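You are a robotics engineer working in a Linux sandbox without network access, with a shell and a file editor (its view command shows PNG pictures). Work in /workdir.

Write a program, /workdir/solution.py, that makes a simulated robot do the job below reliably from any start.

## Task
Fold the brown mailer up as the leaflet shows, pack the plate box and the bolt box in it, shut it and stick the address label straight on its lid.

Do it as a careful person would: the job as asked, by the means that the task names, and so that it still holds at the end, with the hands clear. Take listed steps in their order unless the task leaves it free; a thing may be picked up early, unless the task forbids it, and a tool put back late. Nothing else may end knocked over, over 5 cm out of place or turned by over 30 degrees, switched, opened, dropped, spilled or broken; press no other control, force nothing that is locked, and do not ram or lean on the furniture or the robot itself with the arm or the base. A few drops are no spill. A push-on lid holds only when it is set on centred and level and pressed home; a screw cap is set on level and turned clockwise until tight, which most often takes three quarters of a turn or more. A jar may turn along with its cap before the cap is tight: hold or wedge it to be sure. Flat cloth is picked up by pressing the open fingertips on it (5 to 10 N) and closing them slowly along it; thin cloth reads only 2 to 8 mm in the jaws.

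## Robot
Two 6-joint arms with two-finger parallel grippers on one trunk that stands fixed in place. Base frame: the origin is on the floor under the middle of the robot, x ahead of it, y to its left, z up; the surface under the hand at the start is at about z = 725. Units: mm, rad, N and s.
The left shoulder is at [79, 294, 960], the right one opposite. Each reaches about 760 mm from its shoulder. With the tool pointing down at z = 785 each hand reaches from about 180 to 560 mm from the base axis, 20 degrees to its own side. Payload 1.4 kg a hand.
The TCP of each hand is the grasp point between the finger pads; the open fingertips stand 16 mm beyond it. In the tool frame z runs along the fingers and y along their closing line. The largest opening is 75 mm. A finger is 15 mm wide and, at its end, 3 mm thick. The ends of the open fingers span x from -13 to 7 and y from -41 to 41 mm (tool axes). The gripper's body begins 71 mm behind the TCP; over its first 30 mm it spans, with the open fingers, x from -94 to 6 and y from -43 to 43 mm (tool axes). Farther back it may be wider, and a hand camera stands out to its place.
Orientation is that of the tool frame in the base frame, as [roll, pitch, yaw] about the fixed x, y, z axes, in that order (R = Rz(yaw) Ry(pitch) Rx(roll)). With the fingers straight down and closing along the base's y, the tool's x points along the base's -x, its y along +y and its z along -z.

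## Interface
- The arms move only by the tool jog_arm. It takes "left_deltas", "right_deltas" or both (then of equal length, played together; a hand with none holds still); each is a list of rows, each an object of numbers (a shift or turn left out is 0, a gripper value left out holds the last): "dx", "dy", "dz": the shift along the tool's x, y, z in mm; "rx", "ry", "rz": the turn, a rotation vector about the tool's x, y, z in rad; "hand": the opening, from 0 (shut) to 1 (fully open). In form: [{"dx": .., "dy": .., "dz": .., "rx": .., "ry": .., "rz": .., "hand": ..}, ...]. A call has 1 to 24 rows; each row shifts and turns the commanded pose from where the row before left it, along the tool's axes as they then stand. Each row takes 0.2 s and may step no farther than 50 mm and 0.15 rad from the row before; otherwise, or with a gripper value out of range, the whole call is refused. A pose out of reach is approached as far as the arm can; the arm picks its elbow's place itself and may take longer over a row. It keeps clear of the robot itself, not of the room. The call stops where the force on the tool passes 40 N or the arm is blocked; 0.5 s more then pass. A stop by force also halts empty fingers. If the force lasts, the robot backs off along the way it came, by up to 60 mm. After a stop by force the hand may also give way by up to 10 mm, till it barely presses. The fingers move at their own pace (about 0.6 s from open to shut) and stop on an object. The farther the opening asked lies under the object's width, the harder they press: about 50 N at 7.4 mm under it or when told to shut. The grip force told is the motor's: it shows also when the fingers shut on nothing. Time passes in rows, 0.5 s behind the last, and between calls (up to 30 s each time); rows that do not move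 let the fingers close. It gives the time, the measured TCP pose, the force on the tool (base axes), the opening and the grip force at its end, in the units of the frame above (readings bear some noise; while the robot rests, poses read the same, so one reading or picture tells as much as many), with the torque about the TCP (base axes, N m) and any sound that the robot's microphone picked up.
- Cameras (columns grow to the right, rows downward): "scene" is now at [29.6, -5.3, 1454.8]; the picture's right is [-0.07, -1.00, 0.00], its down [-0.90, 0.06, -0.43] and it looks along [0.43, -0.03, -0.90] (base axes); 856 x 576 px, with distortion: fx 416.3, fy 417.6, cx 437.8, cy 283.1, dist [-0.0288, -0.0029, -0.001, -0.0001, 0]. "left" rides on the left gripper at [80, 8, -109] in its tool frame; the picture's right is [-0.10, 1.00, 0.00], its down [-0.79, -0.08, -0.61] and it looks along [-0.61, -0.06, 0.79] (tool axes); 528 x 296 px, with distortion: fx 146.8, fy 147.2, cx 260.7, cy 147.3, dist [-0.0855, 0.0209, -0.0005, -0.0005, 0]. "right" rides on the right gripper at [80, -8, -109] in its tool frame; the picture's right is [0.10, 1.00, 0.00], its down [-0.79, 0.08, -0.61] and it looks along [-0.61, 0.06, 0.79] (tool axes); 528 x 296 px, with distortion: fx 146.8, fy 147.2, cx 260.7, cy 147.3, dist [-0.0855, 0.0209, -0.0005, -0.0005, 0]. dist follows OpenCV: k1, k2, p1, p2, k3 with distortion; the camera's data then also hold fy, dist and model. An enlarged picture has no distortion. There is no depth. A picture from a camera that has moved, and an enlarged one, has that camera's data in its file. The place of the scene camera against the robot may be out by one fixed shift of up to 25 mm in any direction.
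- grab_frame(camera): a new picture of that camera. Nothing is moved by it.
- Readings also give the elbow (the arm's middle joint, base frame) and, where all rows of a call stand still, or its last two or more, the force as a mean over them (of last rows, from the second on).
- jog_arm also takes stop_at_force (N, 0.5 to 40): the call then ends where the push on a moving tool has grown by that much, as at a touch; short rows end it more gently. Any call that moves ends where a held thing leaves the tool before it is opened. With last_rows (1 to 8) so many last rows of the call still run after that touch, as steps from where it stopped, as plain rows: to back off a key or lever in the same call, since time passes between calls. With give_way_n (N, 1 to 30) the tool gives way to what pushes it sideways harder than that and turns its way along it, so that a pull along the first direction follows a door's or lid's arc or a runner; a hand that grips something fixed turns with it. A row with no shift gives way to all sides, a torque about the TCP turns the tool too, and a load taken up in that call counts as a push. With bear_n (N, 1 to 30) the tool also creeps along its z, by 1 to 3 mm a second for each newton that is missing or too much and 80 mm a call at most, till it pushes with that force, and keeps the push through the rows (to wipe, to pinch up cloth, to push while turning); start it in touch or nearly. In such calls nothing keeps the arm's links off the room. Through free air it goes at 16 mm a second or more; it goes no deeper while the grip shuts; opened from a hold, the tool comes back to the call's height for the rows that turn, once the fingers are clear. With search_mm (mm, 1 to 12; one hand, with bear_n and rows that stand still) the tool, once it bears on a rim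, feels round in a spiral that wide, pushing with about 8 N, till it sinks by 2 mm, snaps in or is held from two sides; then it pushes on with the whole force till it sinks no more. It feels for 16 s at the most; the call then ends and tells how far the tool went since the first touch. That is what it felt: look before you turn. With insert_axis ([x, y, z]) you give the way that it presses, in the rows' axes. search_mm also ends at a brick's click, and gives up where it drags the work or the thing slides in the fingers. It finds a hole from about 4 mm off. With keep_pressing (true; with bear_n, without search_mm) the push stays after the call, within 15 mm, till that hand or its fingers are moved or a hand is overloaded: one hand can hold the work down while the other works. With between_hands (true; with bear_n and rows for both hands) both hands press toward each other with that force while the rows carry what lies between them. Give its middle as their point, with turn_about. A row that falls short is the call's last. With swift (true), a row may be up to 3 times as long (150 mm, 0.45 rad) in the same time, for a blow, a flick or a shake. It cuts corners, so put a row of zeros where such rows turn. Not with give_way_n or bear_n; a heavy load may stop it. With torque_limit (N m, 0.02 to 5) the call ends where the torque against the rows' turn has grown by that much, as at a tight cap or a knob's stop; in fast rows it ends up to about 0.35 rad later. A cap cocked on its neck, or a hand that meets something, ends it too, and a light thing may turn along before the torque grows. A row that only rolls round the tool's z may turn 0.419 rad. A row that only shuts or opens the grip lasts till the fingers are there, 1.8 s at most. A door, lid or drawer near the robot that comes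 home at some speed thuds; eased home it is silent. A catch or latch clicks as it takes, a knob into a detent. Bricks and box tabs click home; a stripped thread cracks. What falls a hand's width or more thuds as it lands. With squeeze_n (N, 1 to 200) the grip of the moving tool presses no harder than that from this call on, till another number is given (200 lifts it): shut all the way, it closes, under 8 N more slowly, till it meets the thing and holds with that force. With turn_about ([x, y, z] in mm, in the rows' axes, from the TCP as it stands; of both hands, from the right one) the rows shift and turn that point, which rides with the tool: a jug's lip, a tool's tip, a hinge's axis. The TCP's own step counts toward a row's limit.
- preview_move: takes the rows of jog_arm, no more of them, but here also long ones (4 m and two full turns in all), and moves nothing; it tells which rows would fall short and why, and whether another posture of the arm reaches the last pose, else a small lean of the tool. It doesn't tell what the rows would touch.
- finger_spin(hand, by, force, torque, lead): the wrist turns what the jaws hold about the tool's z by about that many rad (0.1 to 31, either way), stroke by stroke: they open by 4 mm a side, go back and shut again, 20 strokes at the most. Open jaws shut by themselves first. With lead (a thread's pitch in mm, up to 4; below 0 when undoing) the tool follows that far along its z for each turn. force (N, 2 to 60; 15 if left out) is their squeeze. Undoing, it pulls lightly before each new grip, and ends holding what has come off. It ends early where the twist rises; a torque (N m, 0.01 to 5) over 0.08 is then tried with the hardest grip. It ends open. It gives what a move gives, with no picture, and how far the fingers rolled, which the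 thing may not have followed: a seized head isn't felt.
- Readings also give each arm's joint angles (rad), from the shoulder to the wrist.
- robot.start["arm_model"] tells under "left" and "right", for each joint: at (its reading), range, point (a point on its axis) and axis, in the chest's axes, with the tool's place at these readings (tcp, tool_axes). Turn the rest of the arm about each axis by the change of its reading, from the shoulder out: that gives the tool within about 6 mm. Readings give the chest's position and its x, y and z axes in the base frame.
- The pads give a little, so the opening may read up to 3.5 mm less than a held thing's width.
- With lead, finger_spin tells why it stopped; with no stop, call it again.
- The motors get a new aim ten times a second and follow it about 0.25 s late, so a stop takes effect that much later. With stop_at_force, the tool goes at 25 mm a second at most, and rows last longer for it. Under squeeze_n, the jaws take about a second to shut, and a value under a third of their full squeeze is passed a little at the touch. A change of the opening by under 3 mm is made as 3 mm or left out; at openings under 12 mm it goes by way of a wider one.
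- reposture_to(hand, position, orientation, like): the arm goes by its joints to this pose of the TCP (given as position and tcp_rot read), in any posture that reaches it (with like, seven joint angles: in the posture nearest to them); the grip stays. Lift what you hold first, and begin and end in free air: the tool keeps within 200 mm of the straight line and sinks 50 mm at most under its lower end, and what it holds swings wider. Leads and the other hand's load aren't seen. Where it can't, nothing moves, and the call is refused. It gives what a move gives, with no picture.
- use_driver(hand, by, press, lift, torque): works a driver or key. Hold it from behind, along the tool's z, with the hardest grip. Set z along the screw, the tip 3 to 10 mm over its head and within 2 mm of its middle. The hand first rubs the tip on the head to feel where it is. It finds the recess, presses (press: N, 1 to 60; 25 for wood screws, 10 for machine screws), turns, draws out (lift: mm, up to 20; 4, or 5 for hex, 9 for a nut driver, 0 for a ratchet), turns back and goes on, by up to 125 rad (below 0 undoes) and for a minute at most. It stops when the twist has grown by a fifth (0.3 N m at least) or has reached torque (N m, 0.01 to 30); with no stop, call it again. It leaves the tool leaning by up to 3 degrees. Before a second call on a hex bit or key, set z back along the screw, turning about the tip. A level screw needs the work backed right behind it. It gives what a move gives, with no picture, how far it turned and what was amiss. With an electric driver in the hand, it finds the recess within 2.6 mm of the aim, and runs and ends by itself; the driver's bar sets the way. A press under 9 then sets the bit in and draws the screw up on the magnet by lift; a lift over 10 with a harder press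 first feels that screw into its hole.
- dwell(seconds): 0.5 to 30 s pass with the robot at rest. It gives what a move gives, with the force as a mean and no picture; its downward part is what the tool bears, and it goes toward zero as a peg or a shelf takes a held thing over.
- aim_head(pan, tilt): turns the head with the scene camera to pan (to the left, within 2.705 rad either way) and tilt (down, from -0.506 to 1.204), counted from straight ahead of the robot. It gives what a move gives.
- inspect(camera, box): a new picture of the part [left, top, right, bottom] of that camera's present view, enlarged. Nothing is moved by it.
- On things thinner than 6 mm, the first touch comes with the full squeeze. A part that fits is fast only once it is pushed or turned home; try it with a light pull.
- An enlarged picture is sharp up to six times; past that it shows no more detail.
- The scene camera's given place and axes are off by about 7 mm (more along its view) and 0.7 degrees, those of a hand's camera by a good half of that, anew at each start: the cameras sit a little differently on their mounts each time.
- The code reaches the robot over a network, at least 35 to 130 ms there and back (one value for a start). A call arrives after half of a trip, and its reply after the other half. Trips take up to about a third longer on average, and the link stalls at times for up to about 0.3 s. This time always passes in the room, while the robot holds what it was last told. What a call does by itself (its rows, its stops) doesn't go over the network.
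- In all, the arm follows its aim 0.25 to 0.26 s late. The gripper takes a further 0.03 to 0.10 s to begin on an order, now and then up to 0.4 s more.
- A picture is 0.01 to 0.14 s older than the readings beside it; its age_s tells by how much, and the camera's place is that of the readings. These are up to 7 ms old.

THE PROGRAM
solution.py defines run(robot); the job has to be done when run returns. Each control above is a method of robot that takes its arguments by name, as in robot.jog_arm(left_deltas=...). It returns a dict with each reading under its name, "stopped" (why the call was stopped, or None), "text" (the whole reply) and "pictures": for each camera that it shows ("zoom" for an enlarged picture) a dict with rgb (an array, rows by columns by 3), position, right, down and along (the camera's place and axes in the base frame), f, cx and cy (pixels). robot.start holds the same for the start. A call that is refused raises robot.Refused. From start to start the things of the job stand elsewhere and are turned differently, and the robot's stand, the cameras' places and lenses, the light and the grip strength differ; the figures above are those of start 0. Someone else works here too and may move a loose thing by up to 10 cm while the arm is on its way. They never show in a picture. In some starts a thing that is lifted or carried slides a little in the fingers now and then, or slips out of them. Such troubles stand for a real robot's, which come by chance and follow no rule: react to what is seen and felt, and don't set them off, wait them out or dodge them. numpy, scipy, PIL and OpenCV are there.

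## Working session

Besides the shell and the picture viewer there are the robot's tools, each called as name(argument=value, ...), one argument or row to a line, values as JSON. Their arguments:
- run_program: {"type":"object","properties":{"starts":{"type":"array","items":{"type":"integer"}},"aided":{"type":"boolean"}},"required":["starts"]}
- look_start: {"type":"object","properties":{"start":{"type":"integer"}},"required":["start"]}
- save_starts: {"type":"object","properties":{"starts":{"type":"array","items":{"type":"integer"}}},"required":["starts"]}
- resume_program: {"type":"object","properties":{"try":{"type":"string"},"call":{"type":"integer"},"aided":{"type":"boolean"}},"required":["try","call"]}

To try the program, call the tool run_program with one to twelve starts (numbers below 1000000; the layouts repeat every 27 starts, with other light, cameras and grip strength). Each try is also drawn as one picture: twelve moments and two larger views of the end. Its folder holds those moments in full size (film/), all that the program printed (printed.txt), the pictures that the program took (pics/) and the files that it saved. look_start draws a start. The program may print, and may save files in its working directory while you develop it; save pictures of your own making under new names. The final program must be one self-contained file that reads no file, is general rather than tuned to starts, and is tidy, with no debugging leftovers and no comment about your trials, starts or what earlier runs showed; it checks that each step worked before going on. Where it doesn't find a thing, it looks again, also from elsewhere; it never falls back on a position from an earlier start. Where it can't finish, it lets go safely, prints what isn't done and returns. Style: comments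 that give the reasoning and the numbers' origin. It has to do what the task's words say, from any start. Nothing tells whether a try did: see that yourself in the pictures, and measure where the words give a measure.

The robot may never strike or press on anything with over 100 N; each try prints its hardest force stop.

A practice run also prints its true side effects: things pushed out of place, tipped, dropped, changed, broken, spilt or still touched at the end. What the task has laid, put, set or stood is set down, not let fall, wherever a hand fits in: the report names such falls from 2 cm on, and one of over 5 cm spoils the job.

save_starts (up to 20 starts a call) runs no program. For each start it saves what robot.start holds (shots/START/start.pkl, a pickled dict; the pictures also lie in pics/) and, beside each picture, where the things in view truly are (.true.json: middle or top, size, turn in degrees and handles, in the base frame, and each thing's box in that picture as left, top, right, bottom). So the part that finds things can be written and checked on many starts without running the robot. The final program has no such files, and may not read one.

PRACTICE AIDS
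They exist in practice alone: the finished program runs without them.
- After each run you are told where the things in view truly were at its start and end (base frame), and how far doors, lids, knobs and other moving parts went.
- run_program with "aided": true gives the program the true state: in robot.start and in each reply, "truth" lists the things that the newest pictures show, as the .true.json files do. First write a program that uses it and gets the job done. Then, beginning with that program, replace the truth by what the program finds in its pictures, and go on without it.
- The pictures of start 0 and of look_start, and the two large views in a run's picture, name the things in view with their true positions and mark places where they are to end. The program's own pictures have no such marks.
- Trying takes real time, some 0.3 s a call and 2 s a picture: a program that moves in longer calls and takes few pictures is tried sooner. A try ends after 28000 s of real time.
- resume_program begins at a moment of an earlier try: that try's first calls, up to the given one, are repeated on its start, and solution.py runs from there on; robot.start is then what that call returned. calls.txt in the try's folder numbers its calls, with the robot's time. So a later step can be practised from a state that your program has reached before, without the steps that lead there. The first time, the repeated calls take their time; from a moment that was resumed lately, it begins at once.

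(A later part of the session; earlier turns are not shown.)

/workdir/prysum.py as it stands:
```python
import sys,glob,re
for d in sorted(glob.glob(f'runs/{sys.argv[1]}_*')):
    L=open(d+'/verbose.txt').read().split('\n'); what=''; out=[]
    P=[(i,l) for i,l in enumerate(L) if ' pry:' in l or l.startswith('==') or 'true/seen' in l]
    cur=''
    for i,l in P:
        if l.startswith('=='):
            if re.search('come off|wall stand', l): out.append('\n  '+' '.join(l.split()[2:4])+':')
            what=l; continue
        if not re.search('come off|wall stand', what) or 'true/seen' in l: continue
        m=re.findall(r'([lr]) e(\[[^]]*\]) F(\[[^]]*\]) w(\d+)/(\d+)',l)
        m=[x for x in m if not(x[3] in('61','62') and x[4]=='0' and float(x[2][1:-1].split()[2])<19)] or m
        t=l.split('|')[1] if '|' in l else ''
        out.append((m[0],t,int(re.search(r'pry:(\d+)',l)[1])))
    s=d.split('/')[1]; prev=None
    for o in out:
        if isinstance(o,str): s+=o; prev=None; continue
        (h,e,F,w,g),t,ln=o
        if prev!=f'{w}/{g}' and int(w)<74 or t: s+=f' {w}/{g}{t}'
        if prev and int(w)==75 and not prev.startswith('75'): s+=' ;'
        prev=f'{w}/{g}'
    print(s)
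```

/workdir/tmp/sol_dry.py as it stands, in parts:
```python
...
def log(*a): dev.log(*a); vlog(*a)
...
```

```bash
cd /workdir && ./S 126 | cut -c1-260 | head -120; cat devlayer.py | head -150
```

```text
126_start2 | R:760s front wall stand ; R:908s front wall stand ; R:1055s front wall stand ; R:1202s front wall stand ; B@1202s:stopped in row 4 (right hand): the force on the tool passed  ; R:1276s front wall stand ; CRASH GiveUp('the front wall does not stand
126_start3 | B@1387s:stopped in row 3 (right hand): the force on the tool passed  ; R:1470s left side wall locked ; R:1508s left wing is in the wa ; B@1536s:the finger is held back ; R:1569s left side wall locked ; R:1598s back wall has sunk ; R:1642s left win
126_start4 | B@1793s:stopped in row 2 (right hand): the force on the tool passed  ; SNAP 26 2452s done: Lwing=89 back=91 front=89 lid=91 tuck=89 | [461.0, 108.0, 726.0] yaw -67 tilt 0 | addre [ 4 -16 62] -3.0 t2 ; END real 3811s cpu 273s sim 2452s calls 1228
126_start5 | B@1462s:stopped in row 16 (left hand): the arm was blocked; the comm ; B@1587s:a pose is out of reach ; CRASH GiveUp('the mailer is not to be seen') run:2891 persist:2547 pack_boxes:2620 ensure:2535 <lambda>:2620 pack:2263 arrange:1658 review:2524
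126_start6 | B@110s:stopped in row 5 (right hand): the force on the tool passed  ; B@110s:stopped in row 5 (right hand): the force on the tool passed  ; B@465s:stopped in row 3 (left hand): the force on the tool passed i ; R:795s front wall stand ; B@1468s:the
126_start7 | B@1243s:stopped in row 4 (left hand): the arm was blocked; the comma ; R:1302s right side wall locked ; B@1302s:the finger is held back ; R:1342s right side wall locked ; B@1342s:the finger is held back ; R:1383s right side wall locked ; B@1383s:t
126_start12 | B@267s:stopped in row 1 (left hand): the force on the tool passed i ; R:430s front wall stand ; B@1094s:stopped in row 2 (right hand): the force on the tool passed  ; R:1382s left wing folded in ; B@1382s:a pose is out of reach ; B@1382s:a pose i
126_start13 | B@:a pose is out of reach ; B@:a pose is out of reach ; B@:a pose is out of reach ; CRASH GiveUp('a pose is out of reach') run:2891 persist:2552 ; SNAP 0 391s crash: | [486.0, 255.0, 727.0] yaw -89 tilt 0 | plate [-347 -181 8] -9.0 t0 | bolt [-31
126_start18 | B@1573s:the mailer has been moved ; R:1630s plate box packed ; SNAP 27 2134s done: Lwing=89 Rinner=97 Rtop=82 Rwing=89 front=89 lid=91 | [443.0, 35.0, 726.0] yaw -72 tilt 0 | addre [ 6 -8 63] -2.0 t2 ; END real 3294s cpu 221s sim 2134s calls 1075
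126_start21 | B@:a pose is out of reach ; B@433s:stopped in row 5 (left hand): the force on the tool passed i ; R:501s front wall stand ; B@1236s:stopped in row 16 (left hand): the arm was blocked; the comm ; CRASH GiveUp('the mailer is not to be seen') run:28
126_start23 | B@113s:stopped in row 3 (right hand): the force on the tool passed  ; B@388s:stopped in row 5 (right hand): the force on the tool passed  ; R:492s front wall stand ; B@1214s:the mailer has been moved ; R:1268s plate box packed ; SNAP 28 1791s don
126_start25 | B@1261s:stopped in row 4 (left hand): the force on the tool passed i ; B@1528s:the mailer has been moved ; R:1591s plate box packed ; R:1788s left wing folded in ; B@1788s:a pose is out of reach ; B@1788s:a pose is out of reach ; B@1788s:a pose i

# ================= development layer =================
import os, sys, json, pickle, time
sys.path.insert(0, '/workdir')
import dev
from dev import log
np.set_printoptions(precision=0, suppress=True, linewidth=200)
Job.dry = 'DRY' in os.environ
TRUTH = {}
SHORT = {'front wall': 'front', 'back wall': 'back', 'outer wall': 'outer', 'wall top': 'top', 'inner wall': 'inner', 'lid wing': 'wing', 'tuck flap': 'tuck'}
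def pname(n):
    n = n.replace('brown mailer ', '')
    for a, b in SHORT.items(): n = n.replace(a, b)
    return n
def sname(n): return pname(n).replace('left ', 'L').replace('right ', 'R').replace('front ear', 'fe').replace('back ear', 'be')
class Counted:
    def __init__(s, robot): s._r = robot; s.n = 0; s.start = robot.start; s.Refused = robot.Refused; s.take(robot.start)
    def take(s, r):
        for t in r.get('truth') or []: TRUTH[t['name']] = t
        if r.get('truth'): LAST[0] = r['truth']
        if 'zoom' in (r.get('pictures') or {}): PICS[0] = r['pictures']['zoom']
    def __getattr__(s, k):
        f = getattr(s._r, k)
        def g(*a, **kw):
            r = f(*a, **kw); s.n += 1; s.take(r); return r
        return g
VERB = [0]; SEEN = {}
def vlog(*a):
    with open('verbose.txt', 'a') as f: print(re.sub(r' +', ' ', ' '.join(map(str, a)).replace('. ', ' ').replace('.]', ']').replace('[ ', '[')), file=f)
def log(*a): dev.log(*a); vlog(*a)
def moved():
    out = [f"{sname(n)}={t['now']:.0f}" for n, t in sorted(TRUTH.items()) if 'now' in t and abs(t['now'] - SEEN.get(n, 0)) > 1.5 and not SEEN.update({n: t['now']})]
    t = TRUTH.get('brown mailer')
    if t:
        v = np.r_[t['centre'], 2 * t['yaw']]
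        if np.abs(v - SEEN.get('m', 0)).max() > 2.5: SEEN['m'] = v; out.append(f"M{np.array(t['centre'])}{t['yaw']:.0f}")
    return '| ' + ' '.join(out) if out else ''
_jog = Rig.call
def jog(s, control, **kw):
    _jog(s, control, **kw); r = s.reading
    if control != 'jog_arm' and 'click' not in r['text']: return
    extra = [l for l in r['text'].split('\n') if l and not l.startswith(('left_', 'right_', 'chest', 'time', 'head', 'left joints', 'right joints'))]
    extra = [e for e in extra if not e.startswith('stops so far')]
    if extra: log(f"{r['time_s']:.0f}s", *[e[:200] for e in extra])
    if r.get('stopped') and 'held thing' not in r['stopped']:
        vlog('   STOP', *[f"{h[0]} F{s.force(h)} T{np.array(r[h + '_wrist_torque']) * 10} q{np.degrees(r[h + '_joint angles'])} m{s.margin(h, *s.pose(h)):.2f}" for h in HANDS], str({k: v for k, v in kw.items() if 'deltas' not in k}))
Rig.call = jog
_go = Rig.go
def go(s, paths, **kw):
    ln = sys._getframe(1); ln = ln.f_back if ln.f_code.co_name in ('play', 'touch', 'press') else ln
    where = f"{ln.f_code.co_name}:{ln.f_lineno}"
    if Job.dry:
        for h, path in paths.items():
            path = path if isinstance(path, list) else [path]
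            m = s.margin(h, *stack(path)).min()
            cm = [s.arms[h].command(a) for a in path]
            mc = s.margin(h, np.array([c[0] for c in cm]), np.array([c[1] for c in cm])).min()
            g = min(gap(arm_balls(s.arms[h], *c, a.opening or 0), arm_balls(s.arms[OTHER[h]], *s.commanded[OTHER[h]], s.opening(OTHER[h]))) for a, c in zip(path, cm)) if h == list(paths)[0] else 99
            if min(m, mc) < 0.08 or g < 15: log('WARN', where, h, f'margin {m:.2f} cmd {mc:.2f} gap {g:.0f}')
    if Job.dry and JOB.mailer is not None and ln.f_code.co_name != 'travel':
        for h, path in paths.items():
            if h == JOB.holding: continue
            path = path if isinstance(path, list) else [path]
            for a in path:
                c, r = s.balls(h, a, a.opening if a.opening is not None else s.opening(h)); far = np.linalg.norm(c - a.point, axis=1) > 50
                for n, cloud in JOB.things.items():
                    d = (cKDTree(cloud).query(c)[0] - r).min()
                    if d < 10: log('NEAR', where, h, n, f'{d:.0f}', JOB.mailer.local(a.point))
                for n in PANELS:
                    d = (cKDTree(JOB.mailer(card_points(JOB.angles, [n]))).query(c[far])[0] - r[far]).min()
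                    if d < 6: log('NEAR', where, h, n, f'{d:.0f}', JOB.mailer.local(a.point))
    _go(s, paths, **kw)
    if not Job.dry and JOB.mailer is not None:
        vlog(f"{s.reading['time_s']:.0f}s {where}", *[f"{h[0]} e{JOB.mailer.R.T @ (s.tip(h, s.aims[h].at) - s.aims[h].point)} F{JOB.mailer.R.T @ s.force(h)} w{s.opening(h):.0f}/{s.reading[h + '_gripper_force']:.0f}" + (f" lag{s.commanded[h][0] - s.read(h)[0]}{np.degrees(rotvec(s.commanded[h][1] @ s.read(h)[1].T))} q{np.degrees(s.reading[h + '_joint angles'])}" if VERB[0] > 1 else '') for h in HANDS if h in paths or h == JOB.holding], moved())
Rig.go = go
def note(s, *t): log('  ', *t)
Job.note = note
STRIP = []; DEC = [0]; ONLY = ['']
def addstrip(rgb, tag):
    im = cv2.resize(np.ascontiguousarray(rgb[:, :, ::-1]), (480, 323), interpolation=cv2.INTER_AREA)
    im = (255 * (im / 255.) ** 0.7).astype('uint8'); cv2.putText(im, f'{len(STRIP)} {tag}', (5, 22), 0, 0.7, (0, 255, 255), 2); STRIP.append(im)
    k = (len(STRIP) - 1) // 12 * 12; L = STRIP[k:]; L = L + [im * 0] * (-len(L) % 4)
    cv2.imwrite(f'strip{k // 12}.jpg', np.vstack([np.hstack(L[i:i + 4]) for i in range(0, len(L), 4)]))
def snap(s, tag='', at=(0, 0, 50), half=120, cam='scene', box=None):
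    if s.dry: return
    if cam == 'scene':
        if not hasattr(s, '_scene'): s._scene = s.robot.grab_frame(camera='scene')['pictures']['scene']
        u, v = dev.project(s._scene, s.mailer(*at))[0]; hv = half * 576 / 856
        u = np.clip(u, half, 856 - half); v = np.clip(v, hv, 575 - hv); box = [u - half, v - hv, u + half, v + hv]
    r = s.robot.inspect(camera=cam, box=[int(b) for b in box]) if box is not None else s.robot.grab_frame(camera=cam)
    addstrip(r['pictures']['zoom' if box is not None else cam]['rgb'], tag); tr = r.get('truth') or []
    log(f"SNAP {len(STRIP) - 1} {s.rig.reading['time_s']:.0f}s {tag}:", *sorted(f"{sname(t['name'])}={t['now']:.{DEC[0]}f}" for t in tr if 'now' in t and abs(t['now']) > 1.5 and re.search(ONLY[0], t['name'])),
        *[f"| {t['centre']} yaw {t['yaw']:.0f} tilt {t['tilt']}" for t in tr if t['name'] == 'brown mailer'],
        *[f"| {t['name'][:5]} {Frame(TRUTH['brown mailer']['centre'], TRUTH['brown mailer']['yaw']).local(t['centre'])} {wrap(2 * (t['yaw'] - TRUTH['brown mailer']['yaw'])) / 2:.1f} t{t.get('tilt')}" for t in tr if t['name'] in WATCH])
WATCH = []
Job.snap = snap
def block(centre, yaw, size):
    g = np.meshgrid(*[np.linspace(-a / 2, a / 2, int(a / 12) + 2) for a in size])
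    return Frame(centre, yaw)(np.stack(g, -1).reshape(-1, 3))
def true_look(s, fresh=True):
    if s.dry and s.mailer is not None: return
    if fresh and not s.dry: s.robot.grab_frame(camera='scene')
    t = TRUTH['brown mailer']; s.mailer = Frame([*t['centre'][:2], 725.], t['yaw'])
    for k in ('plate box', 'bolt box'):
        if k in TRUTH: t = TRUTH[k]; s.things[k] = block(t['centre'], t['yaw'], t['size'])
    if 'address label' in TRUTH and 'feeder' not in s.things:
        t = TRUTH['address label']; f = Frame([*t['centre'][:2], 762], t['yaw'])
        s.things['feeder'] = np.vstack([block(f(0, 46, 0), f.yaw, (120, 118, 75)), block(f(0, 0, 38), f.yaw, (90, 75, 1))])
    for n, t in TRUTH.items():
        if 'now' in t: s.angles[pname(n)] = t['now']
def shift(job, hand, spot, goal, n=8):
    a = job.mailer
    job.slide(hand, spot, [Frame(a.origin + (goal.origin - a.origin) * t, a.yaw + wrap(goal.yaw - a.yaw) * t) for t in np.linspace(0, 1, n)[1:]])
def begin(robot, state=None):
    global JOB
    robot = Counted(robot); robot.start = dict(robot.start)
    if 'arm_model' not in robot.start: robot.start['arm_model'] = pickle.load(open('/workdir/shots/0/start.pkl', 'rb'))['arm_model']
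    if 'scene' not in robot.start.get('pictures', {}) or 'left' not in robot.start['pictures']: robot.start['pictures'] = pickle.load(open('/workdir/shots/0/start.pkl', 'rb'))['pictures']
    JOB = job = Job(robot); job.base_calls = 0; job.gauge = None
    if state:
        d = pickle.load(open(state, 'rb'))
        job.rig.commanded = d['cmd']; job.rig.aims = {h: Aim(*a) for h, a in d['aims'].items()}; job.mailer = Frame(*d['mailer']); job.angles = d['angles']; job.things = d['things']; job.blocks = {k: Block(*v) for k, v in d.get('blocks', {}).items()}; job.base_calls = d['n']; job.holding = d.get('holding'); job.edge = d.get('edge', 0); job.packed = d.get('packed', set()); job.tried = d.get("tried", []); job.locked = d.get('locked', {h for h in HANDS if job.bent(f'{h} outer', f'{h} top', f'{h} inner') > 250})
        for h, e in d.get('errors', {}).items(): job.rig.arms[h].errors = e
        job.scene_error = d.get('scene_error', job.scene_error); job.scene = d.get('scene', job.scene); job.rig.mounts = d.get('mounts', job.rig.mounts); job.gauge = d.get('gauge')
        for k, v in d['truth'].items(): TRUTH.setdefault(k, v)
        if Job.dry: robot._r.set(d['cmd'], d['open'])
    return job
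def mark(job, name, quiet=False):
    n = job.base_calls + job.robot.n
    pickle.dump(dict(cmd=job.rig.commanded, aims={h: (a.point, a.R, a.opening, a.force, a.at) for h, a in job.rig.aims.items()}, mailer=(job.mailer.origin, job.mailer.yaw),
                     angles=job.angles, things=job.things, blocks={k: (b.centre, b.R, b.size) for k, b in job.blocks.items()}, n=n, holding=job.holding, edge=job.edge, packed=job.packed, tried=job.tried, locked=job.locked, errors={h: job.rig.arms[h].errors for h in HANDS}, scene_error=job.scene_error, scene=job.scene, mounts=job.rig.mounts, gauge=job.gauge, truth=TRUTH, open={h: job.rig.opening(h) for h in HANDS}), open(f'{name}.pkl', 'wb'))
    open('marks.txt', 'a').write(f'{name} {n}\n')
def overlay(job, view, card, tag=''):
    im = np.ascontiguousarray(view.rgb.astype('uint8')); k = 960 / im.shape[1]; im = cv2.resize(im, None, fx=k, fy=k, interpolation=cv2.INTER_CUBIC)
    keep, points, pixels, normals, on = card.rim(view)
    for p, o in zip(pixels, on): cv2.circle(im, tuple(np.round(((p + .5) * k - .5) * 8).astype(int)), 12, (0, 0, 255) if o else (255, 0, 0), -1, cv2.LINE_AA, 3)
    addstrip(im, tag)
LOOKS = [0]
def shown(job, view, card, doubts):
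    T = {pname(t['name']): t['now'] for t in LAST[0] if 'now' in t}
    if SHOW[0] > 1 or (SHOW[0] and doubts): overlay(job, view, card, job.what)
    log('      true/seen', *[f"{sname(n)}={T[n]:.0f}/{card.angles[n]:.0f}{'!' if abs(T[n] - card.angles[n]) > 9 else ''}" for n in sorted(T) if abs(T[n] - job.told.get(n, 0)) > 2.5 or abs(T[n] - card.angles[n]) > 9],
        *[f"| err {card.frame.origin[:2] - t['centre'][:2]} {wrap(card.frame.yaw - t['yaw']):.1f}" for t in LAST[0] if t['name'] == 'brown mailer'])
    job.told = {**job.told, **T}; LOOKS[0] += 1
    pickle.dump(dict(png=cv2.imencode('.png', PICS[0]['rgb'])[1], pic={k: v for k, v in PICS[0].items() if k != 'rgb'}, balls=view.balls, error=job.scene_error, mailer=(job.mailer.origin, job.mailer.yaw),
                     prior=job.angles, doubts=doubts, truth=T, what=job.what, place=[(t['centre'], t['yaw']) for t in LAST[0] if t['name'] == 'brown mailer']), open(f'look{LOOKS[0]:02d}.pkl', 'wb'))
Job.told = {}; Job.what = ''; PICS = [None]
def begun(job, what, count):
    job.what = re.sub('^the | is not| does not', '', what)[:22]
    log(f"== {job.rig.reading['time_s']:.0f}s {job.what}{' RETRY' * bool(count)}")
```

```bash
cd /workdir && cat whole.py; cat wholex.py | head -80; cat tmp/fw.py; python3 tmp/fw.py 126 | cut -c1-250 | head -80
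```

```text
@guarded
def run(robot):
    job = begin(robot); TRACE[0] = 0; WATCH[:] = ['plate box', 'bolt box', 'address label']
    for step in (job.get_ready, job.fold_walls, lambda: job.fold_side('left'), lambda: job.fold_side('right'), job.pack_boxes, job.shut, job.label):
        job.persist(step)
    job.finish()
    job.snap('done')
def trial(self, move, P):
    rig, hand, stand, inner, wide = self.rig, move.hand, move.stand.moved(P['shift'] * move.hinge.flat), move.inner, move.wide
    axis, push = self.mailer.R @ np.cross(move.hinge.flat, move.hinge.raised), -P['push'] * UP
    pull = push - P['pull'] * self.mailer.R @ move.hinge.flat
    close, extra = P['close']
    rolled = lambda angle, opening, force: Aim(pivot.point, turn(axis * np.radians(angle)) @ pivot.R, opening, force, inner(max(opening, move.length + 2)))
    self.play(hand, [stand.moved(8 * UP)], step=8)
    miss = (stand.point - self.mailer.local(rig.tip(hand, stand.at))) * (1 - UP)
    both = Aim(stand.tcp + move.R @ inner(0) + miss, move.R, wide, at=inner(0))
    self.play(hand, [both.moved(3 * UP), both, both.moved(0, force=-10 * UP)], step=8)
    for _ in range(2):
        rig.go({hand: rig.here(hand, inner(P['frac'] * wide)).moved(0, force=push)}, step=8)
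    rig.go({hand: [rig.aims[hand].moved(0, move.length + close + spare, pull) for spare in (3.5, 3.5, 0, 0)]}, squeeze_n=200)
    pivot = rig.here(hand, inner(move.length + 2)); seat = rig.opening(hand), rig.squeeze(hand)
    rig.go({hand: [rolled(a, move.length + close - 3.1 * extra, pull) for a in np.linspace(0, 15, P['rows'] + 1)]}, swing=0.14)
    log('TRIAL', json.dumps({**P, 'hand': hand, 'seat': [round(v, 1) for v in seat], 'end': [round(rig.opening(hand), 1), round(rig.squeeze(hand), 1)], 'angle': round([t['now'] for n, t in TRUTH.items() if n.endswith('front wall')][0], 1)}))
    rig.go({hand: [rolled(15, wide, push)] * 2 + [rolled(a, wide, push / 2) for a in (8, 1)]}, swing=0.14)
    self.let_go(hand, 14)
def practise(self, name, move):
    if name != 'front' or self.tried.count(name) > 1 or self.dry: return
    rnd = np.random.default_rng(int(abs(self.mailer.origin[1]) * 1000)); pick = lambda *a: a[rnd.integers(len(a))]
    for k in range(22):
        before = dict(TRUTH['brown mailer'])
        trial(self, move, dict(k=k, frac=pick(0.3, 0.55, 0.8), shift=pick(-2.5, 0, 2.5), close=pick((0.5, 0), (3.6, 1), (0.5, 1), (-2.5, 0)), pull=pick(0, 5, 9), rows=pick(2, 8), push=pick(16, 20)))
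        after = TRUTH['brown mailer']
        self.mailer = Frame(self.mailer.origin + (np.array(after['centre']) - before['centre']) * (1 - UP), self.mailer.yaw + wrap(after['yaw'] - before['yaw']))
Job.practise = practise
@guarded
def run(robot):
    job = begin(robot); TRACE[0] = 0; WATCH[:] = ['plate box', 'bolt box', 'address label']
    for step in (job.get_ready, job.fold_walls, lambda: job.fold_side('left'), lambda: job.fold_side('right'), job.pack_boxes, job.shut, job.label):
        job.persist(step)
    job.finish()
    job.snap('done')
import re,glob,sys
for n in sys.argv[1:]:
  for f in sorted(glob.glob(f'runs/{n}_start*/verbose.txt'),key=lambda s:int(s.split('start')[1].split('/')[0])):
    cur={}; out=[]
    for l in open(f):
        if l.startswith('=='):
            w=' '.join(l.split()[2:])
            if re.search('back wall stand|ear|roll|sunk|wing is',w): out.append(f"{re.sub('(left|right) ',lambda m:m[1][0].upper(),w).replace(' folded','').replace(' ear','e').replace(' RETRY','!').replace(' wall','').replace('side ','').replace(' has','').replace('  ',' ').strip()}:{cur.get('front')}/{cur.get('back')}")
        elif 'true/seen' in l:
            for m in re.finditer(r'(front|back)=(-?\d+)/(-?\d+)',l):
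                cur[m[1]]=m[2]
                if abs(int(m[2])-int(m[3]))>9: out.append(f'<{m[0]}>')
        elif '|' in l:
            for m in re.finditer(r' (front|back)=(-?\d+)',l.split('|')[1]): cur[m[1]]=m[2]
    print(f.split('/')[1],' '.join(out)[:420])
126_start2 
126_start3 back stand:79/None Lbacke i:79/75 Lfronte:79/66 back sunk:71/66 front sunk:71/78 Lwing is in the wa:80/78 Lroll:80/72 Lwing is in the wa:80/77 Lwing is in the wa!:80/70 Lroll:80/64 back sunk:80/64 back sunk!:80/57 Lwing is in the wa:80/78 
126_start4 back stand:78/None Lbacke i:75/79 Lfronte:75/67 back sunk:71/67 front sunk:71/80 Lroll:78/80 Rbacke:88/88 Rfronte:88/88 Rroll:88/88
126_start5 back stand:79/None Lbacke i:79/72 Lfronte:79/66 back sunk:72/66 front sunk:72/76 Lroll:79/76 Rbacke:88/88 Rfronte:88/88 Rroll:88/88 <back=88/99> <front=89/60> <back=88/105> <back=88/108> <front=89/79> <back=88/104> <back=90/104> <back=90/1
126_start6 back stand:73/None Lbacke i:68/74 Lfronte:68/64 <front=65/98> back sunk:65/64 <front=65/99> Lroll:65/78 <front=65/101> back sunk:65/70 front sunk:68/78 Lwing is in the wa:74/78 Lwing is in the wa!:74/70 Lwing is in the wa!:74/63 Lwing is i
126_start7 back stand:75/None Lbacke i:75/78 Lfronte:75/67 back sunk:70/67 front sunk:70/78 Lroll:75/78 Rbacke:88/88 Rfronte:88/88 Rroll:88/88 Rroll:88/88 Rroll:88/88 Rroll:88/88 Rroll:88/88
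126_start12 back stand:79/None Lbacke i:79/78 Lfronte:79/66 back sunk:73/66 front sunk:73/78 Lroll:80/78 Rbacke:88/88 Rfronte:88/88 Rroll:88/88
126_start13 
126_start18 back stand:78/None Lbacke i:78/78 Lfronte:78/66 back sunk:72/66 front sunk:72/78 Lroll:79/78 Rbacke:88/88 Rfronte:88/88 Rroll:88/88
126_start21 back stand:77/None Lbacke i:77/78 Lfronte:77/67 back sunk:70/67 front sunk:70/78 Lroll:77/78 Rbacke:88/88 Rfronte:88/88 Rroll:88/88 <back=89/104> <front=89/100> <back=89/72> <front=89/104> <back=89/72> <front=89/100> <back=89/103> <front=
126_start23 back stand:79/None Lbacke i:79/73 Lfronte:79/66 back sunk:73/66 Lroll:73/78 Rbacke:88/88 Rfronte:88/88 Rroll:88/88
126_start25 back stand:79/None Lbacke i:79/76 Lfronte:79/68 back sunk:72/68 front sunk:72/79 Lroll:79/79 Rbacke:87/87 Rfronte:87/87 Rroll:87/87
```

```bash
cd /workdir && python3 prysum.py 126 | head -70; grep -h "RETRY" runs/12[56]_start*/log.txt | sed 's/^== [0-9]*s //' | sort | uniq -c | sort -rn
```

```text
126_start12
  left side: 63/10 57/0 Linner=18 75/0 Linner=7 Ltop=-2 ;
  right side: 64/13 59/4 Rinner=43 Rtop=2 75/0 Rinner=16 Rtop=-0 ;
  front wall:
  front wall: 65/14 58/0 ; 64/7 61/10 front=25 75/0 front=6 ; 64/12 59/16 front=47 74/0 front=17
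  back wall: 73/0 56/3 52/0 Lwing=26 73/0 Lwing=7 55/3 51/0 Lwing=51 72/0 Lwing=21
126_start13
126_start18
  left side: 64/11 59/6 Linner=44 Ltop=2 75/0 Linner=17 Ltop=-0 ;
  right side: 64/12 57/0 Rinner=18
  front wall: 65/10 61/11 front=28 75/0 front=7 ; 64/6 58/0 front=20 ;
  back wall: 73/0 57/15 52/1 Lwing=26 73/0 Lwing=7 58/15 51/0 Lwing=52 72/0 Lwing=22
126_start2
  left side: 63/12 56/0 Linner=10 ;
  right side: 63/13 58/1 Rinner=44 75/0 Rinner=17 ;
  front wall: 64/6 58/0 ; 64/9 58/0 ; 63/3 59/0 ; 64/8 58/0 ; 64/6 58/0 63/7 61/0 ; 63/5 57/0 ;
  front wall: 65/11 58/0 ; 63/4 58/0 ; 64/9 59/0 ; 63/5 58/0 ; 64/6 58/0 ; 65/12 58/0 64/5 58/0 ;
  front wall: 64/8 59/0 ; 65/15 61/0 ; 64/10 59/0 ; 65/14 58/0 66/15 58/0 64/8 59/0 ; 64/11 60/0 ;
  front wall: 65/15 61/0 ; 64/13 61/0 ; 65/14 58/0 ; 65/15 59/0 ; 64/8 58/0 64/13 61/0 ; 65/13 57/0 ;
  front wall: 65/12 59/0 ;
  front wall: 65/15 61/0 ; 65/15 61/0 ; 64/12 61/0 ; 65/12 58/0 64/7 57/0 ; 65/10 58/0 65/14 57/0 ;
126_start21
  left side: 63/9 60/7 Linner=44 Ltop=2 75/0 Linner=17 Ltop=-0 ;
  right side: 63/15 58/1 Rinner=43 Rtop=2 75/0 Rinner=16 Rtop=-0 ;
  front wall:
  front wall: 66/16 58/0 ; 63/2 58/0 front=2 ; 64/9 61/12 front=28 75/0 front=8 ; 64/11 58/0 front=16
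  back wall: 73/0 56/3 52/1 Lwing=26 73/0 Lwing=6 55/4 51/0 Lwing=51 72/0 Lwing=21
126_start23
  left side: 64/11 58/2 Linner=44 Ltop=2 75/0 Linner=16 Ltop=-0 ;
  right side: 62/2 59/0 Rinner=43 Rtop=2 75/0 Rinner=16 Rtop=-0 ;
  front wall:
  front wall: 64/11 61/9 front=26 75/0 front=6 ; 64/11 58/15 front=49 74/0 front=20
  back wall: 73/0 57/11 52/0 Rwing=26 73/0 Rwing=6 57/10 51/0 Rwing=51 72/0 Rwing=21
126_start25
  left side: 64/10 58/0 Linner=18 ;
  right side: 64/8 58/1 Rinner=44 75/0 Rinner=17 ;
  front wall: 64/9 58/0 ; 64/12 61/9 front=24 75/0 front=5 ; 65/10 60/0 front=43 74/0 front=19
  back wall: 72/0 56/3 52/2 Rwing=25 73/0 Rwing=6 72/0 73/0 72/0 55/2 52/0 Rwing=50 72/0 Rwing=21
126_start3
  left side: 63/9 59/4 Linner=44 Ltop=2 75/0 Linner=17 Ltop=-0 ;
  right side: 64/12 57/0 Rinner=18 ;
  front wall: 63/5 58/0 ; 65/11 61/9 front=25 75/0 front=6 ; 64/7 57/0 front=19 ;
  back wall: 73/0 57/12 52/2 Lwing=26 73/0 Lwing=7 57/11 51/0 Lwing=51 72/0 Lwing=21
126_start4
  left side: 63/11 59/2 Linner=44 74/0 Linner=16
  right side: 64/11 58/0 Rinner=42 75/0 Rinner=16 ;
  front wall: ; 65/15 60/5 front=34 75/0 front=11 ; 65/14 59/1 front=56 75/0 front=24 ;
  back wall: 72/0 58/12 52/3 Lwing=26 72/0 Lwing=7 73/0 72/0 58/14 52/0 Lwing=52 73/0 Lwing=22
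126_start5
  left side: 64/15 57/0 Linner=18 ;
  right side: 63/11 59/5 Rinner=43 Rtop=2 75/0 Rinner=16 Rtop=-0 ;
  front wall: 64/13 60/4 front=25 74/0 front=4 ; ; 65/12 60/4 front=49 75/0 front=20 ;
  back wall: 72/0 57/14 52/2 Rwing=26 72/0 Rwing=6 58/14 51/0 Rwing=50 72/0 Rwing=21
126_start6
  left side: 63/11 56/0 Linner=18 ;
  right side: 64/12 58/0 Rinner=43 Rtop=2 75/0 Rinner=16 Rtop=-0 ;
  front wall:
  front wall: 65/14 58/0 ; 63/3 58/0 ; 64/8 58/0 ; 63/3 58/0 ; 64/8 61/9 front=28 75/0 front=8 ; 63/6 60/4 front=51 74/0 front=21
  back wall: 73/0 62/1 73/0 57/12 52/0 Rwing=26 72/0 Rwing=7 62/1 72/0 62/1 56/9 51/0 Rwing=51 72/0 Rwing=21
126_start7
  left side: 64/12 57/0 Linner=18 ;
  right side: 64/16 58/0 Rinner=18 ;
  front wall: 65/16 61/9 front=29 75/0 front=9 ; 64/10 60/2 front=53 74/0 front=22
  back wall: 72/0 56/3 52/0 Lwing=26 72/0 Lwing=7 72/1 56/6 51/0 Lwing=52 72/0 Lwing=22
     17 right side come off th RETRY
     13 front wall stand RETRY
     12 right side wall locked RETRY
     12 left side wall locked RETRY
      9 left side come off the RETRY
      6 left wing is in the wa RETRY
      6 left wing folded in RETRY
      5 plate box packed RETRY
      3 back wall stand RETRY
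      3 back wall has sunk RETRY
```

```bash
cd /workdir && grep -l TRIAL runs/*/log.txt | tr '\n' ' '; cat > tmp/tr.py <<'E'
import glob,json,re,collections,numpy as np
R=[]
for f in glob.glob('runs/*/log.txt'):
    for l in open(f):
        if l.startswith('TRIAL'):
            d=json.loads(l[6:]); d['run']=f.split('/')[1]; d['close']=tuple(d['close']); d['ok']=d['angle']>9; R.append(d)
print(len(R))
def by(keys,rows=R):
    g=collections.defaultdict(list)
    for d in rows: g[tuple(d[k] for k in keys)].append(d['ok'])
    print(keys,' '.join(f"{k}:{sum(v)}/{len(v)}" for k,v in sorted(g.items())))
by(['run','hand'])
good=[d for d in R if not d['run'].endswith('start2')]
for k in ('frac','shift','close','pull','rows','push'): by([k],good)
by(['close','pull'],good); by(['shift','pull'],good); by(['shift','close'],good)
for d in R:
    if d['run'].endswith('start2'): print({k:d[k] for k in ('frac','shift','close','pull','push','seat','end','angle')})
E
python3 tmp/tr.py
```

```text
runs/126_start12/log.txt runs/126_start18/log.txt runs/126_start2/log.txt runs/126_start21/log.txt runs/126_start23/log.txt runs/126_start25/log.txt runs/126_start3/log.txt runs/126_start4/log.txt runs/126_start5/log.txt runs/126_start6/log.txt runs/126_start7/log.txt 185
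['run', 'hand'] ('126_start12', 'left'):6/9 ('126_start18', 'left'):19/22 ('126_start2', 'left'):0/22 ('126_start21', 'left'):0/1 ('126_start23', 'left'):0/1 ('126_start25', 'right'):14/22 ('126_start3', 'left'):4/22 ('126_start4', 'left'):16/22 ('126_start5', 'right'):15/22 ('126_start6', 'left'):7/20 ('126_start7', 'left'):22/22
['frac'] (0.3,):28/55 (0.55,):33/53 (0.8,):42/55
['shift'] (-2.5,):38/59 (0,):32/52 (2.5,):33/52
['close'] ((-2.5, 0),):30/43 ((0.5, 0),):22/45 ((0.5, 1),):27/38 ((3.6, 1),):24/37
['pull'] (0,):25/61 (5,):41/56 (9,):37/46
['rows'] (2,):56/89 (8,):47/74
['push'] (16,):46/83 (20,):57/80
['close', 'pull'] ((-2.5, 0), 0):6/12 ((-2.5, 0), 5):12/18 ((-2.5, 0), 9):12/13 ((0.5, 0), 0):7/22 ((0.5, 0), 5):9/14 ((0.5, 0), 9):6/9 ((0.5, 1), 0):8/15 ((0.5, 1), 5):12/15 ((0.5, 1), 9):7/8 ((3.6, 1), 0):4/12 ((3.6, 1), 5):8/9 ((3.6, 1), 9):12/16
['shift', 'pull'] (-2.5, 0):12/25 (-2.5, 5):10/16 (-2.5, 9):16/18 (0, 0):6/20 (0, 5):18/21 (0, 9):8/11 (2.5, 0):7/16 (2.5, 5):13/19 (2.5, 9):13/17
['shift', 'close'] (-2.5, (-2.5, 0)):15/20 (-2.5, (0.5, 0)):10/18 (-2.5, (0.5, 1)):6/12 (-2.5, (3.6, 1)):7/9 (0, (-2.5, 0)):10/14 (0, (0.5, 0)):5/13 (0, (0.5, 1)):10/13 (0, (3.6, 1)):7/12 (2.5, (-2.5, 0)):5/9 (2.5, (0.5, 0)):7/14 (2.5, (0.5, 1)):11/13 (2.5, (3.6, 1)):10/16
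{'frac': 0.55, 'shift': -2.5, 'close': (0.5, 1), 'pull': 0, 'push': 16, 'seat': [64.3, 7.8], 'end': [59.0, 0.2], 'angle': 0.0}
{'frac': 0.55, 'shift': 2.5, 'close': (3.6, 1), 'pull': 0, 'push': 16, 'seat': [65.5, 1.6], 'end': [62.4, 0.1], 'angle': 0.7}
{'frac': 0.8, 'shift': 2.5, 'close': (0.5, 0), 'pull': 5, 'push': 20, 'seat': [63.8, 5.3], 'end': [62.2, 0.1], 'angle': 1.1}
{'frac': 0.55, 'shift': -2.5, 'close': (0.5, 0), 'pull': 9, 'push': 20, 'seat': [64.0, 9.1], 'end': [61.3, 0.1], 'angle': 0.7}
{'frac': 0.3, 'shift': -2.5, 'close': (3.6, 1), 'pull': 5, 'push': 16, 'seat': [66.8, 4.4], 'end': [61.9, 0.1], 'angle': 0.7}
{'frac': 0.3, 'shift': 0, 'close': (3.6, 1), 'pull': 5, 'push': 16, 'seat': [66.1, 3.9], 'end': [61.3, 0.0], 'angle': 0.7}
{'frac': 0.8, 'shift': 0, 'close': (0.5, 0), 'pull': 0, 'push': 20, 'seat': [64.9, 10.6], 'end': [62.6, 0.0], 'angle': 0.6}
{'frac': 0.8, 'shift': 2.5, 'close': (0.5, 0), 'pull': 5, 'push': 16, 'seat': [63.0, 2.2], 'end': [61.9, 0.1], 'angle': 0.6}
{'frac': 0.8, 'shift': 2.5, 'close': (0.5, 0), 'pull': 0, 'push': 16, 'seat': [62.6, 2.5], 'end': [61.9, 0.1], 'angle': 1.3}
{'frac': 0.55, 'shift': 0, 'close': (0.5, 0), 'pull': 9, 'push': 16, 'seat': [64.0, 5.8], 'end': [61.7, 0.1], 'angle': 0.5}
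{'frac': 0.8, 'shift': -2.5, 'close': (0.5, 0), 'pull': 0, 'push': 16, 'seat': [63.4, 7.6], 'end': [61.9, 0.0], 'angle': 0.6}
{'frac': 0.55, 'shift': 0, 'close': (0.5, 0), 'pull': 0, 'push': 20, 'seat': [63.4, 4.7], 'end': [62.2, 0.1], 'angle': 0.6}
{'frac': 0.3, 'shift': -2.5, 'close': (-2.5, 0), 'pull': 0, 'push': 20, 'seat': [60.9, 6.6], 'end': [59.2, 0.1], 'angle': 0.0}
{'frac': 0.8, 'shift': 0, 'close': (-2.5, 0), 'pull': 0, 'push': 20, 'seat': [61.5, 10.4], 'end': [59.2, 0.1], 'angle': 0.5}
{'frac': 0.8, 'shift': -2.5, 'close': (-2.5, 0), 'pull': 9, 'push': 20, 'seat': [61.5, 13.4], 'end': [58.0, 0.0], 'angle': 0.6}
{'frac': 0.3, 'shift': 2.5, 'close': (0.5, 0), 'pull': 0, 'push': 16, 'seat': [62.8, 2.1], 'end': [62.4, 0.1], 'angle': 0.6}
{'frac': 0.3, 'shift': 2.5, 'close': (3.6, 1), 'pull': 9, 'push': 16, 'seat': [66.4, 4.8], 'end': [61.3, 0.0], 'angle': 0.8}
{'frac': 0.3, 'shift': 0, 'close': (-2.5, 0), 'pull': 5, 'push': 20, 'seat': [60.3, 6.5], 'end': [58.4, 0.0], 'angle': 0.0}
{'frac': 0.55, 'shift': 0, 'close': (0.5, 0), 'pull': 0, 'push': 20, 'seat': [63.4, 2.7], 'end': [62.8, 0.1], 'angle': 0.6}
{'frac': 0.3, 'shift': -2.5, 'close': (0.5, 1), 'pull': 5, 'push': 20, 'seat': [64.0, 8.3], 'end': [58.4, 0.0], 'angle': 0.6}
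{'frac': 0.8, 'shift': 0, 'close': (3.6, 1), 'pull': 5, 'push': 20, 'seat': [66.1, 2.9], 'end': [61.3, 0.1], 'angle': 0.6}
{'frac': 0.55, 'shift': 0, 'close': (-2.5, 0), 'pull': 0, 'push': 16, 'seat': [61.3, 8.7], 'end': [59.4, 0.0], 'angle': 0.5}
```

```bash
cd /workdir && sed -n '150,260p' devlayer.py; cat runs/126_start2/marks.txt; grep -n "" runs/126_start2/verbose.txt | sed -n '/front wall stand/,+45p' | cut -c1-200 | head -70
```

```text
    log(f"== {job.rig.reading['time_s']:.0f}s {job.what}{' RETRY' * bool(count)}")
    if not count and not job.dry: mark(job, re.sub(' ', '_', job.what), quiet=True)
Job.begun = begun
SHOW = [1]; LAST = [[]]
Job.shown = shown
_look = Job.look
Job.look = lambda s, *a, **k: 1.0 if s.dry else _look(s, *a, **k)
def true_things(job):
    m, a = job.mailer, dict(job.angles); job.mailer = None; true_look(job, False)
    if m is not None: job.mailer, job.angles = m, a
def tr(job, tag, hand='left', cam=True):
    r = job.rig.reading
    tag = f"{tag} w{r[hand + '_gripper_width']:.0f} F{job.mailer.R.T @ job.rig.force(hand)}"
    if cam: job.snap(tag, cam=hand, box=[170, 90, 360, 218])
    else: job.snap(tag)

TRACE = [1]
Job.trace = lambda job, tag, hand: tr(job, tag, hand, TRACE[0] == 2) if TRACE[0] else None
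if Job.dry:
    _pose = Rig.pose
    Rig.pose = lambda s, h: (s.aims[h].tcp, s.aims[h].R) if hasattr(s, 'aims') else _pose(s, h)
def home(job): job.park()
def guarded(f):
    def run(robot):
        if Job.dry: return f(robot)
        t0 = time.time()
        try: f(robot)
        except Exception as e:
            import traceback
            log('CRASH', repr(e)[:200], *[f'{t.name}:{t.lineno}' for t in traceback.extract_tb(e.__traceback__)][1:])
            try: JOB.snap('crash')
            except Exception: pass
        log(f'END real {time.time() - t0:.0f}s cpu {time.process_time():.0f}s sim {JOB.rig.reading["time_s"]:.0f}s calls {JOB.robot.n}')
    return run

def seen_block(job, view, block):
    if not SHOW[0] or job.dry: return
    im = np.ascontiguousarray(view.rgb.astype('uint8')); k = 960 / im.shape[1]; im = cv2.resize(im, None, fx=k, fy=k, interpolation=cv2.INTER_CUBIC)
    for p in block.rim(view)[1]: cv2.circle(im, tuple(np.round(((p + .5) * k - .5) * 8).astype(int)), 12, (255, 0, 0), -1, cv2.LINE_AA, 3)
    addstrip(im, 'block')
Job.seen_block = seen_block
if Job.dry:
    fit_block = lambda view, name, block, *a: (block, 1.0, 1.0)
    def dry_sight(job, names, camera='scene'):
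        for n in names:
            t = TRUTH['address label' if n == 'label' else n]
            if n not in job.blocks: job.remember(n, Block(t['centre'], yawed(t['yaw']), SIZES[n]))
            if n == 'label' and n not in job.things: job.remember(n, Block(job.mailer(LABEL_SPOT), job.mailer.R, SIZES[n]))
        return []
    Job.sight = dry_sight
    def dry_find(job):
        t = TRUTH['brown mailer']; job.mailer = Frame([*t['centre'][:2], 725.], t['yaw'])
    Job.find_mailer = dry_find
    Job.calibrate = lambda job, seed: True
    _edge = locate_edge
    def locate_leaflet(view, z):
        e = _edge(view, z); f = TRUTH['address label']['centre']; y1 = np.clip(f[1] + 250, -150, 50)
        P = np.array([(e + 440, y, z + h) for y in np.arange(y1 - 420, y1, 10) for h in (0, 40, 80)] + [(x, y1, z + h) for x in np.arange(e + 440, 900, 10) for h in (0, 40, 80)])
        return P[cKDTree(JOB.mailer(card_points({}))).query(P)[0] > 25]

def truepose(job, hand):
    view = job.view(hand); eye, R0 = view.eye.copy(), view.R.copy()
    card, found, cov = fit_card([view], Card(job.mailer, job.angles), {"camera": (8, 3)}, (25, 16, 12, 8, 5, 4, 3, 3))
    Q = view.R @ R0.T; p, R = job.rig.pose(hand)
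    return view.eye + Q @ (p - eye), Q @ R, share(found), view, card
left_side_come_off_the 74
right_side_come_off_th 120
front_wall_stand 164
176:== 311s front wall stand
177: arranged [522 24] -53 worth [ 22 -319]
178: holder right free 28 apart 35 at [44 -12 3] z [-5 3 -8] x [-7 4 6]
179: travel right attempt 0 lack 0 need 18
180:319s travel:1521 r e[4 -2 1] F[-0 -1 -0] w62/0 
181: approach 0.92
182:322s hold:1580 r e[3 -2 -2] F[2 0 11] w62/0 
183:325s hold:1580 r e[2 -2 -2] F[-0 -1 18] w62/0 
184: travel left attempt 0 lack 0 need 20
185:329s travel:1521 l e[-0 1 5] F[1 0 -1] w74/0 r e[2 -2 -2] F[-0 -1 16] w62/0 
186:330s trial:2866 l e[-0 0 4] F[-0 -1 1] w74/0 r e[2 -2 -2] F[-1 -2 16] w62/0 
187:333s trial:2869 l e[-4 -2 0] F[0 0 10] w74/0 r e[2 -2 -2] F[0 -1 16] w62/0 
188:335s trial:2871 l e[-3 -4 -3] F[2 2 17] w74/0 r e[2 -2 -2] F[0 -0 16] w62/0 
189:336s trial:2871 l e[1 1 1] F[2 0 15] w74/0 r e[2 -2 -2] F[-1 -1 17] w62/0 
190:338s trial:2872 l e[1 -1 1] F[2 0 14] w64/8 r e[2 -2 -2] F[0 -1 16] w62/0 
191:340s trial:2874 l e[-1 1 -0] F[2 0 13] w59/0 r e[2 -2 -2] F[0 -1 16] w62/0 
192:TRIAL {"k": 0, "frac": 0.55, "shift": -2.5, "close": [0.5, 1], "pull": 0, "rows": 8, "push": 16, "hand": "left", "seat": [64.3, 7.8], "end": [59.0, 0.2], "angle": 0.0}
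193:342s trial:2876 l e[3 -3 3] F[2 1 8] w75/0 r e[2 -2 -2] F[-1 0 16] w62/0 
194:343s let_go:1585 l e[-3 -3 -2] F[1 -1 -1] w75/0 r e[2 -2 -2] F[-0 -2 18] w62/0 
195:344s trial:2866 l e[-1 -2 4] F[-1 -1 1] w75/0 r e[2 -2 -2] F[-0 -1 18] w62/0 
196:347s trial:2869 l e[-5 -5 0] F[-0 0 12] w75/0 r e[2 -2 -2] F[-0 -1 16] w62/0 
197:349s trial:2871 l e[-3 -4 -2] F[1 1 16] w75/0 r e[2 -2 -2] F[1 -2 16] w62/0 
198:350s trial:2871 l e[-1 -0 -1] F[2 0 14] w75/0 r e[2 -2 -2] F[-0 -0 16] w62/0 
199:351s trial:2872 l e[1 2 0] F[2 2 14] w66/2 r e[2 -2 -2] F[-1 -1 17] w62/0 
200:353s trial:2874 l e[-1 4 -0] F[0 -0 15] w62/0 r e[2 -2 -2] F[0 -1 16] w62/0 
201:TRIAL {"k": 1, "frac": 0.55, "shift": 2.5, "close": [3.6, 1], "pull": 0, "rows": 8, "push": 16, "hand": "left", "seat": [65.5, 1.6], "end": [62.4, 0.1], "angle": 0.7}
202:355s trial:2876 l e[2 2 2] F[1 1 8] w75/0 r e[2 -2 -2] F[-0 -1 17] w62/0 
203:357s let_go:1585 l e[-4 -0 -2] F[-0 -0 -1] w75/0 r e[1 -2 -2] F[-1 -2 18] w62/0 
204:358s trial:2866 l e[-0 -4 4] F[-1 -0 1] w75/0 r e[1 -2 -2] F[-0 -3 16] w62/0 
205:360s trial:2869 l e[-4 -7 0] F[-1 1 12] w75/0 r e[2 -2 -2] F[0 -1 17] w62/0 
206:363s trial:2871 l e[-5 -6 -4] F[0 2 19] w75/0 r e[2 -2 -2] F[-1 -1 15] w62/0 
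207:364s trial:2871 l e[0 -0 0] F[1 1 19] w75/0 r e[2 -2 -2] F[-0 -1 16] w62/0 
208:365s trial:2872 l e[-1 8 1] F[1 -2 18] w64/5 r e[2 -2 -2] F[0 -1 17] w62/0 
209:368s trial:2874 l e[1 3 1] F[1 -5 18] w62/0 r e[2 -2 -2] F[0 -0 16] w62/0 
210:TRIAL {"k": 2, "frac": 0.8, "shift": 2.5, "close": [0.5, 0], "pull": 5, "rows": 8, "push": 20, "hand": "left", "seat": [63.8, 5.3], "end": [62.2, 0.1], "angle": 1.1}
211:369s trial:2876 l e[5 -2 3] F[1 0 10] w75/0 r e[1 -2 -2] F[0 -0 17] w62/0 
212:371s let_go:1585 l e[0 -1 -1] F[1 1 -2] w75/0 r e[1 -2 -2] F[-0 -1 17] w62/0 
213:372s trial:2866 l e[0 -5 4] F[1 -1 1] w75/0 r e[1 -2 -2] F[-1 -1 17] w62/0 
214:375s trial:2869 l e[-4 -6 0] F[-2 -0 8] w75/0 r e[1 -2 -2] F[-1 0 16] w62/0 
215:378s trial:2871 l e[-5 -5 -4] F[3 2 17] w75/0 r e[1 -2 -2] F[0 0 16] w62/0 
216:378s trial:2871 l e[0 -1 0] F[2 3 18] w75/0 r e[1 -2 -2] F[0 -0 16] w62/0 
217:380s trial:2872 l e[0 6 1] F[-0 -7 20] w64/9 r e[2 -2 -2] F[-1 0 16] w62/0 
218:381s trial:2874 l e[-0 4 -0] F[ 0 -10 18] w61/0 r e[2 -2 -2] F[-0 -2 16] w62/0 
219:TRIAL {"k": 3, "frac": 0.55, "shift": -2.5, "close": [0.5, 0], "pull": 9, "rows": 2, "push": 20, "hand": "left", "seat": [64.0, 9.1], "end": [61.3, 0.1], "angle": 0.7}
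220:383s trial:2876 l e[4 -4 3] F[1 0 10] w75/0 r e[2 -2 -2] F[-1 -2 18] w62/1 
221:385s let_go:1585 l e[-2 -3 -3] F[-0 -1 -2] w75/0 r e[2 -2 -2] F[-1 -2 17] w62/0 
450:== 760s front wall stand RETRY
451: arranged [528 27] -56 worth [ 22 -305]
452: holder right free 21 apart 35 at [44 -12 3] z [-5 3 -8] x [-7 4 6]
453: travel right attempt 0 lack 0 need 17
454:769s travel:1521 r e[3 -1 1] F[-2 -3 0] w62/0 
455: approach 0.93
456:772s hold:1580 r e[3 -2 -2] F[-1 -2 10] w62/0 
457:774s hold:1580 r e[1 -2 -1] F[-0 -1 17] w62/0 
458: travel left attempt 0 lack 0 need 20
459:779s travel:1521 l e[2 -2 5] F[-3 -0 0] w75/0 r e[1 -2 -1] F[-1 -1 16] w62/0 
460:780s pry:1829 l e[2 -4 5] F[-0 0 0] w75/0 r e[1 -2 -1] F[-1 -1 16] w62/0 
461:783s pry:1832 l e[-1 -8 0] F[0 1 10] w75/0 r e[1 -2 -1] F[-0 -1 16] w62/0 
462:785s pry:1834 l e[-5 -4 -4] F[-0 2 18] w75/0 r e[1 -2 -2] F[-0 -3 17] w62/0 
463:786s pry:1834 l e[0 -0 -0] F[-1 1 19] w75/0 r e[1 -2 -1] F[0 -1 15] w62/0 
464:788s pry:1837 l e[-0 4 1] F[2 -2 17] w65/11 r e[1 -2 -1] F[-1 -1 17] w62/0 
465:790s pry:1839 l e[2 6 0] F[-1 -6 19] w58/0 r e[1 -2 -1] F[-0 -0 17] w62/0 
466:793s pry:1841 l e[5 -2 3] F[1 1 10] w75/0 r e[1 -2 -1] F[-0 -1 17] w62/0 
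467:795s let_go:1585 l e[2 -2 -1] F[1 0 0] w75/0 r e[1 -2 -1] F[-1 -3 18] w62/0 
468:796s pry:1829 l e[4 -4 5] F[-0 1 1] w75/0 r e[1 -2 -1] F[-0 -3 17] w62/0 
469:799s pry:1832 l e[-0 -8 0] F[0 1 9] w75/0 r e[1 -2 -1] F[-0 -1 16] w62/0 
470:801s pry:1834 l e[-5 -5 -4] F[0 3 19] w74/0 r e[1 -2 -1] F[-0 -1 16] w62/0 
471:802s pry:1834 l e[0 -0 0] F[-1 3 19] w74/0 r e[1 -2 -1] F[-1 -1 16] w62/0 
472:804s pry:1837 l e[-2 7 1] F[0 -1 18] w63/4 r e[1 -2 -1] F[0 -1 17] w62/0 
473:806s pry:1839 l e[3 6 1] F[-1 -5 19] w58/0 r e[1 -2 -1] F[0 -1 16] w62/0 
```

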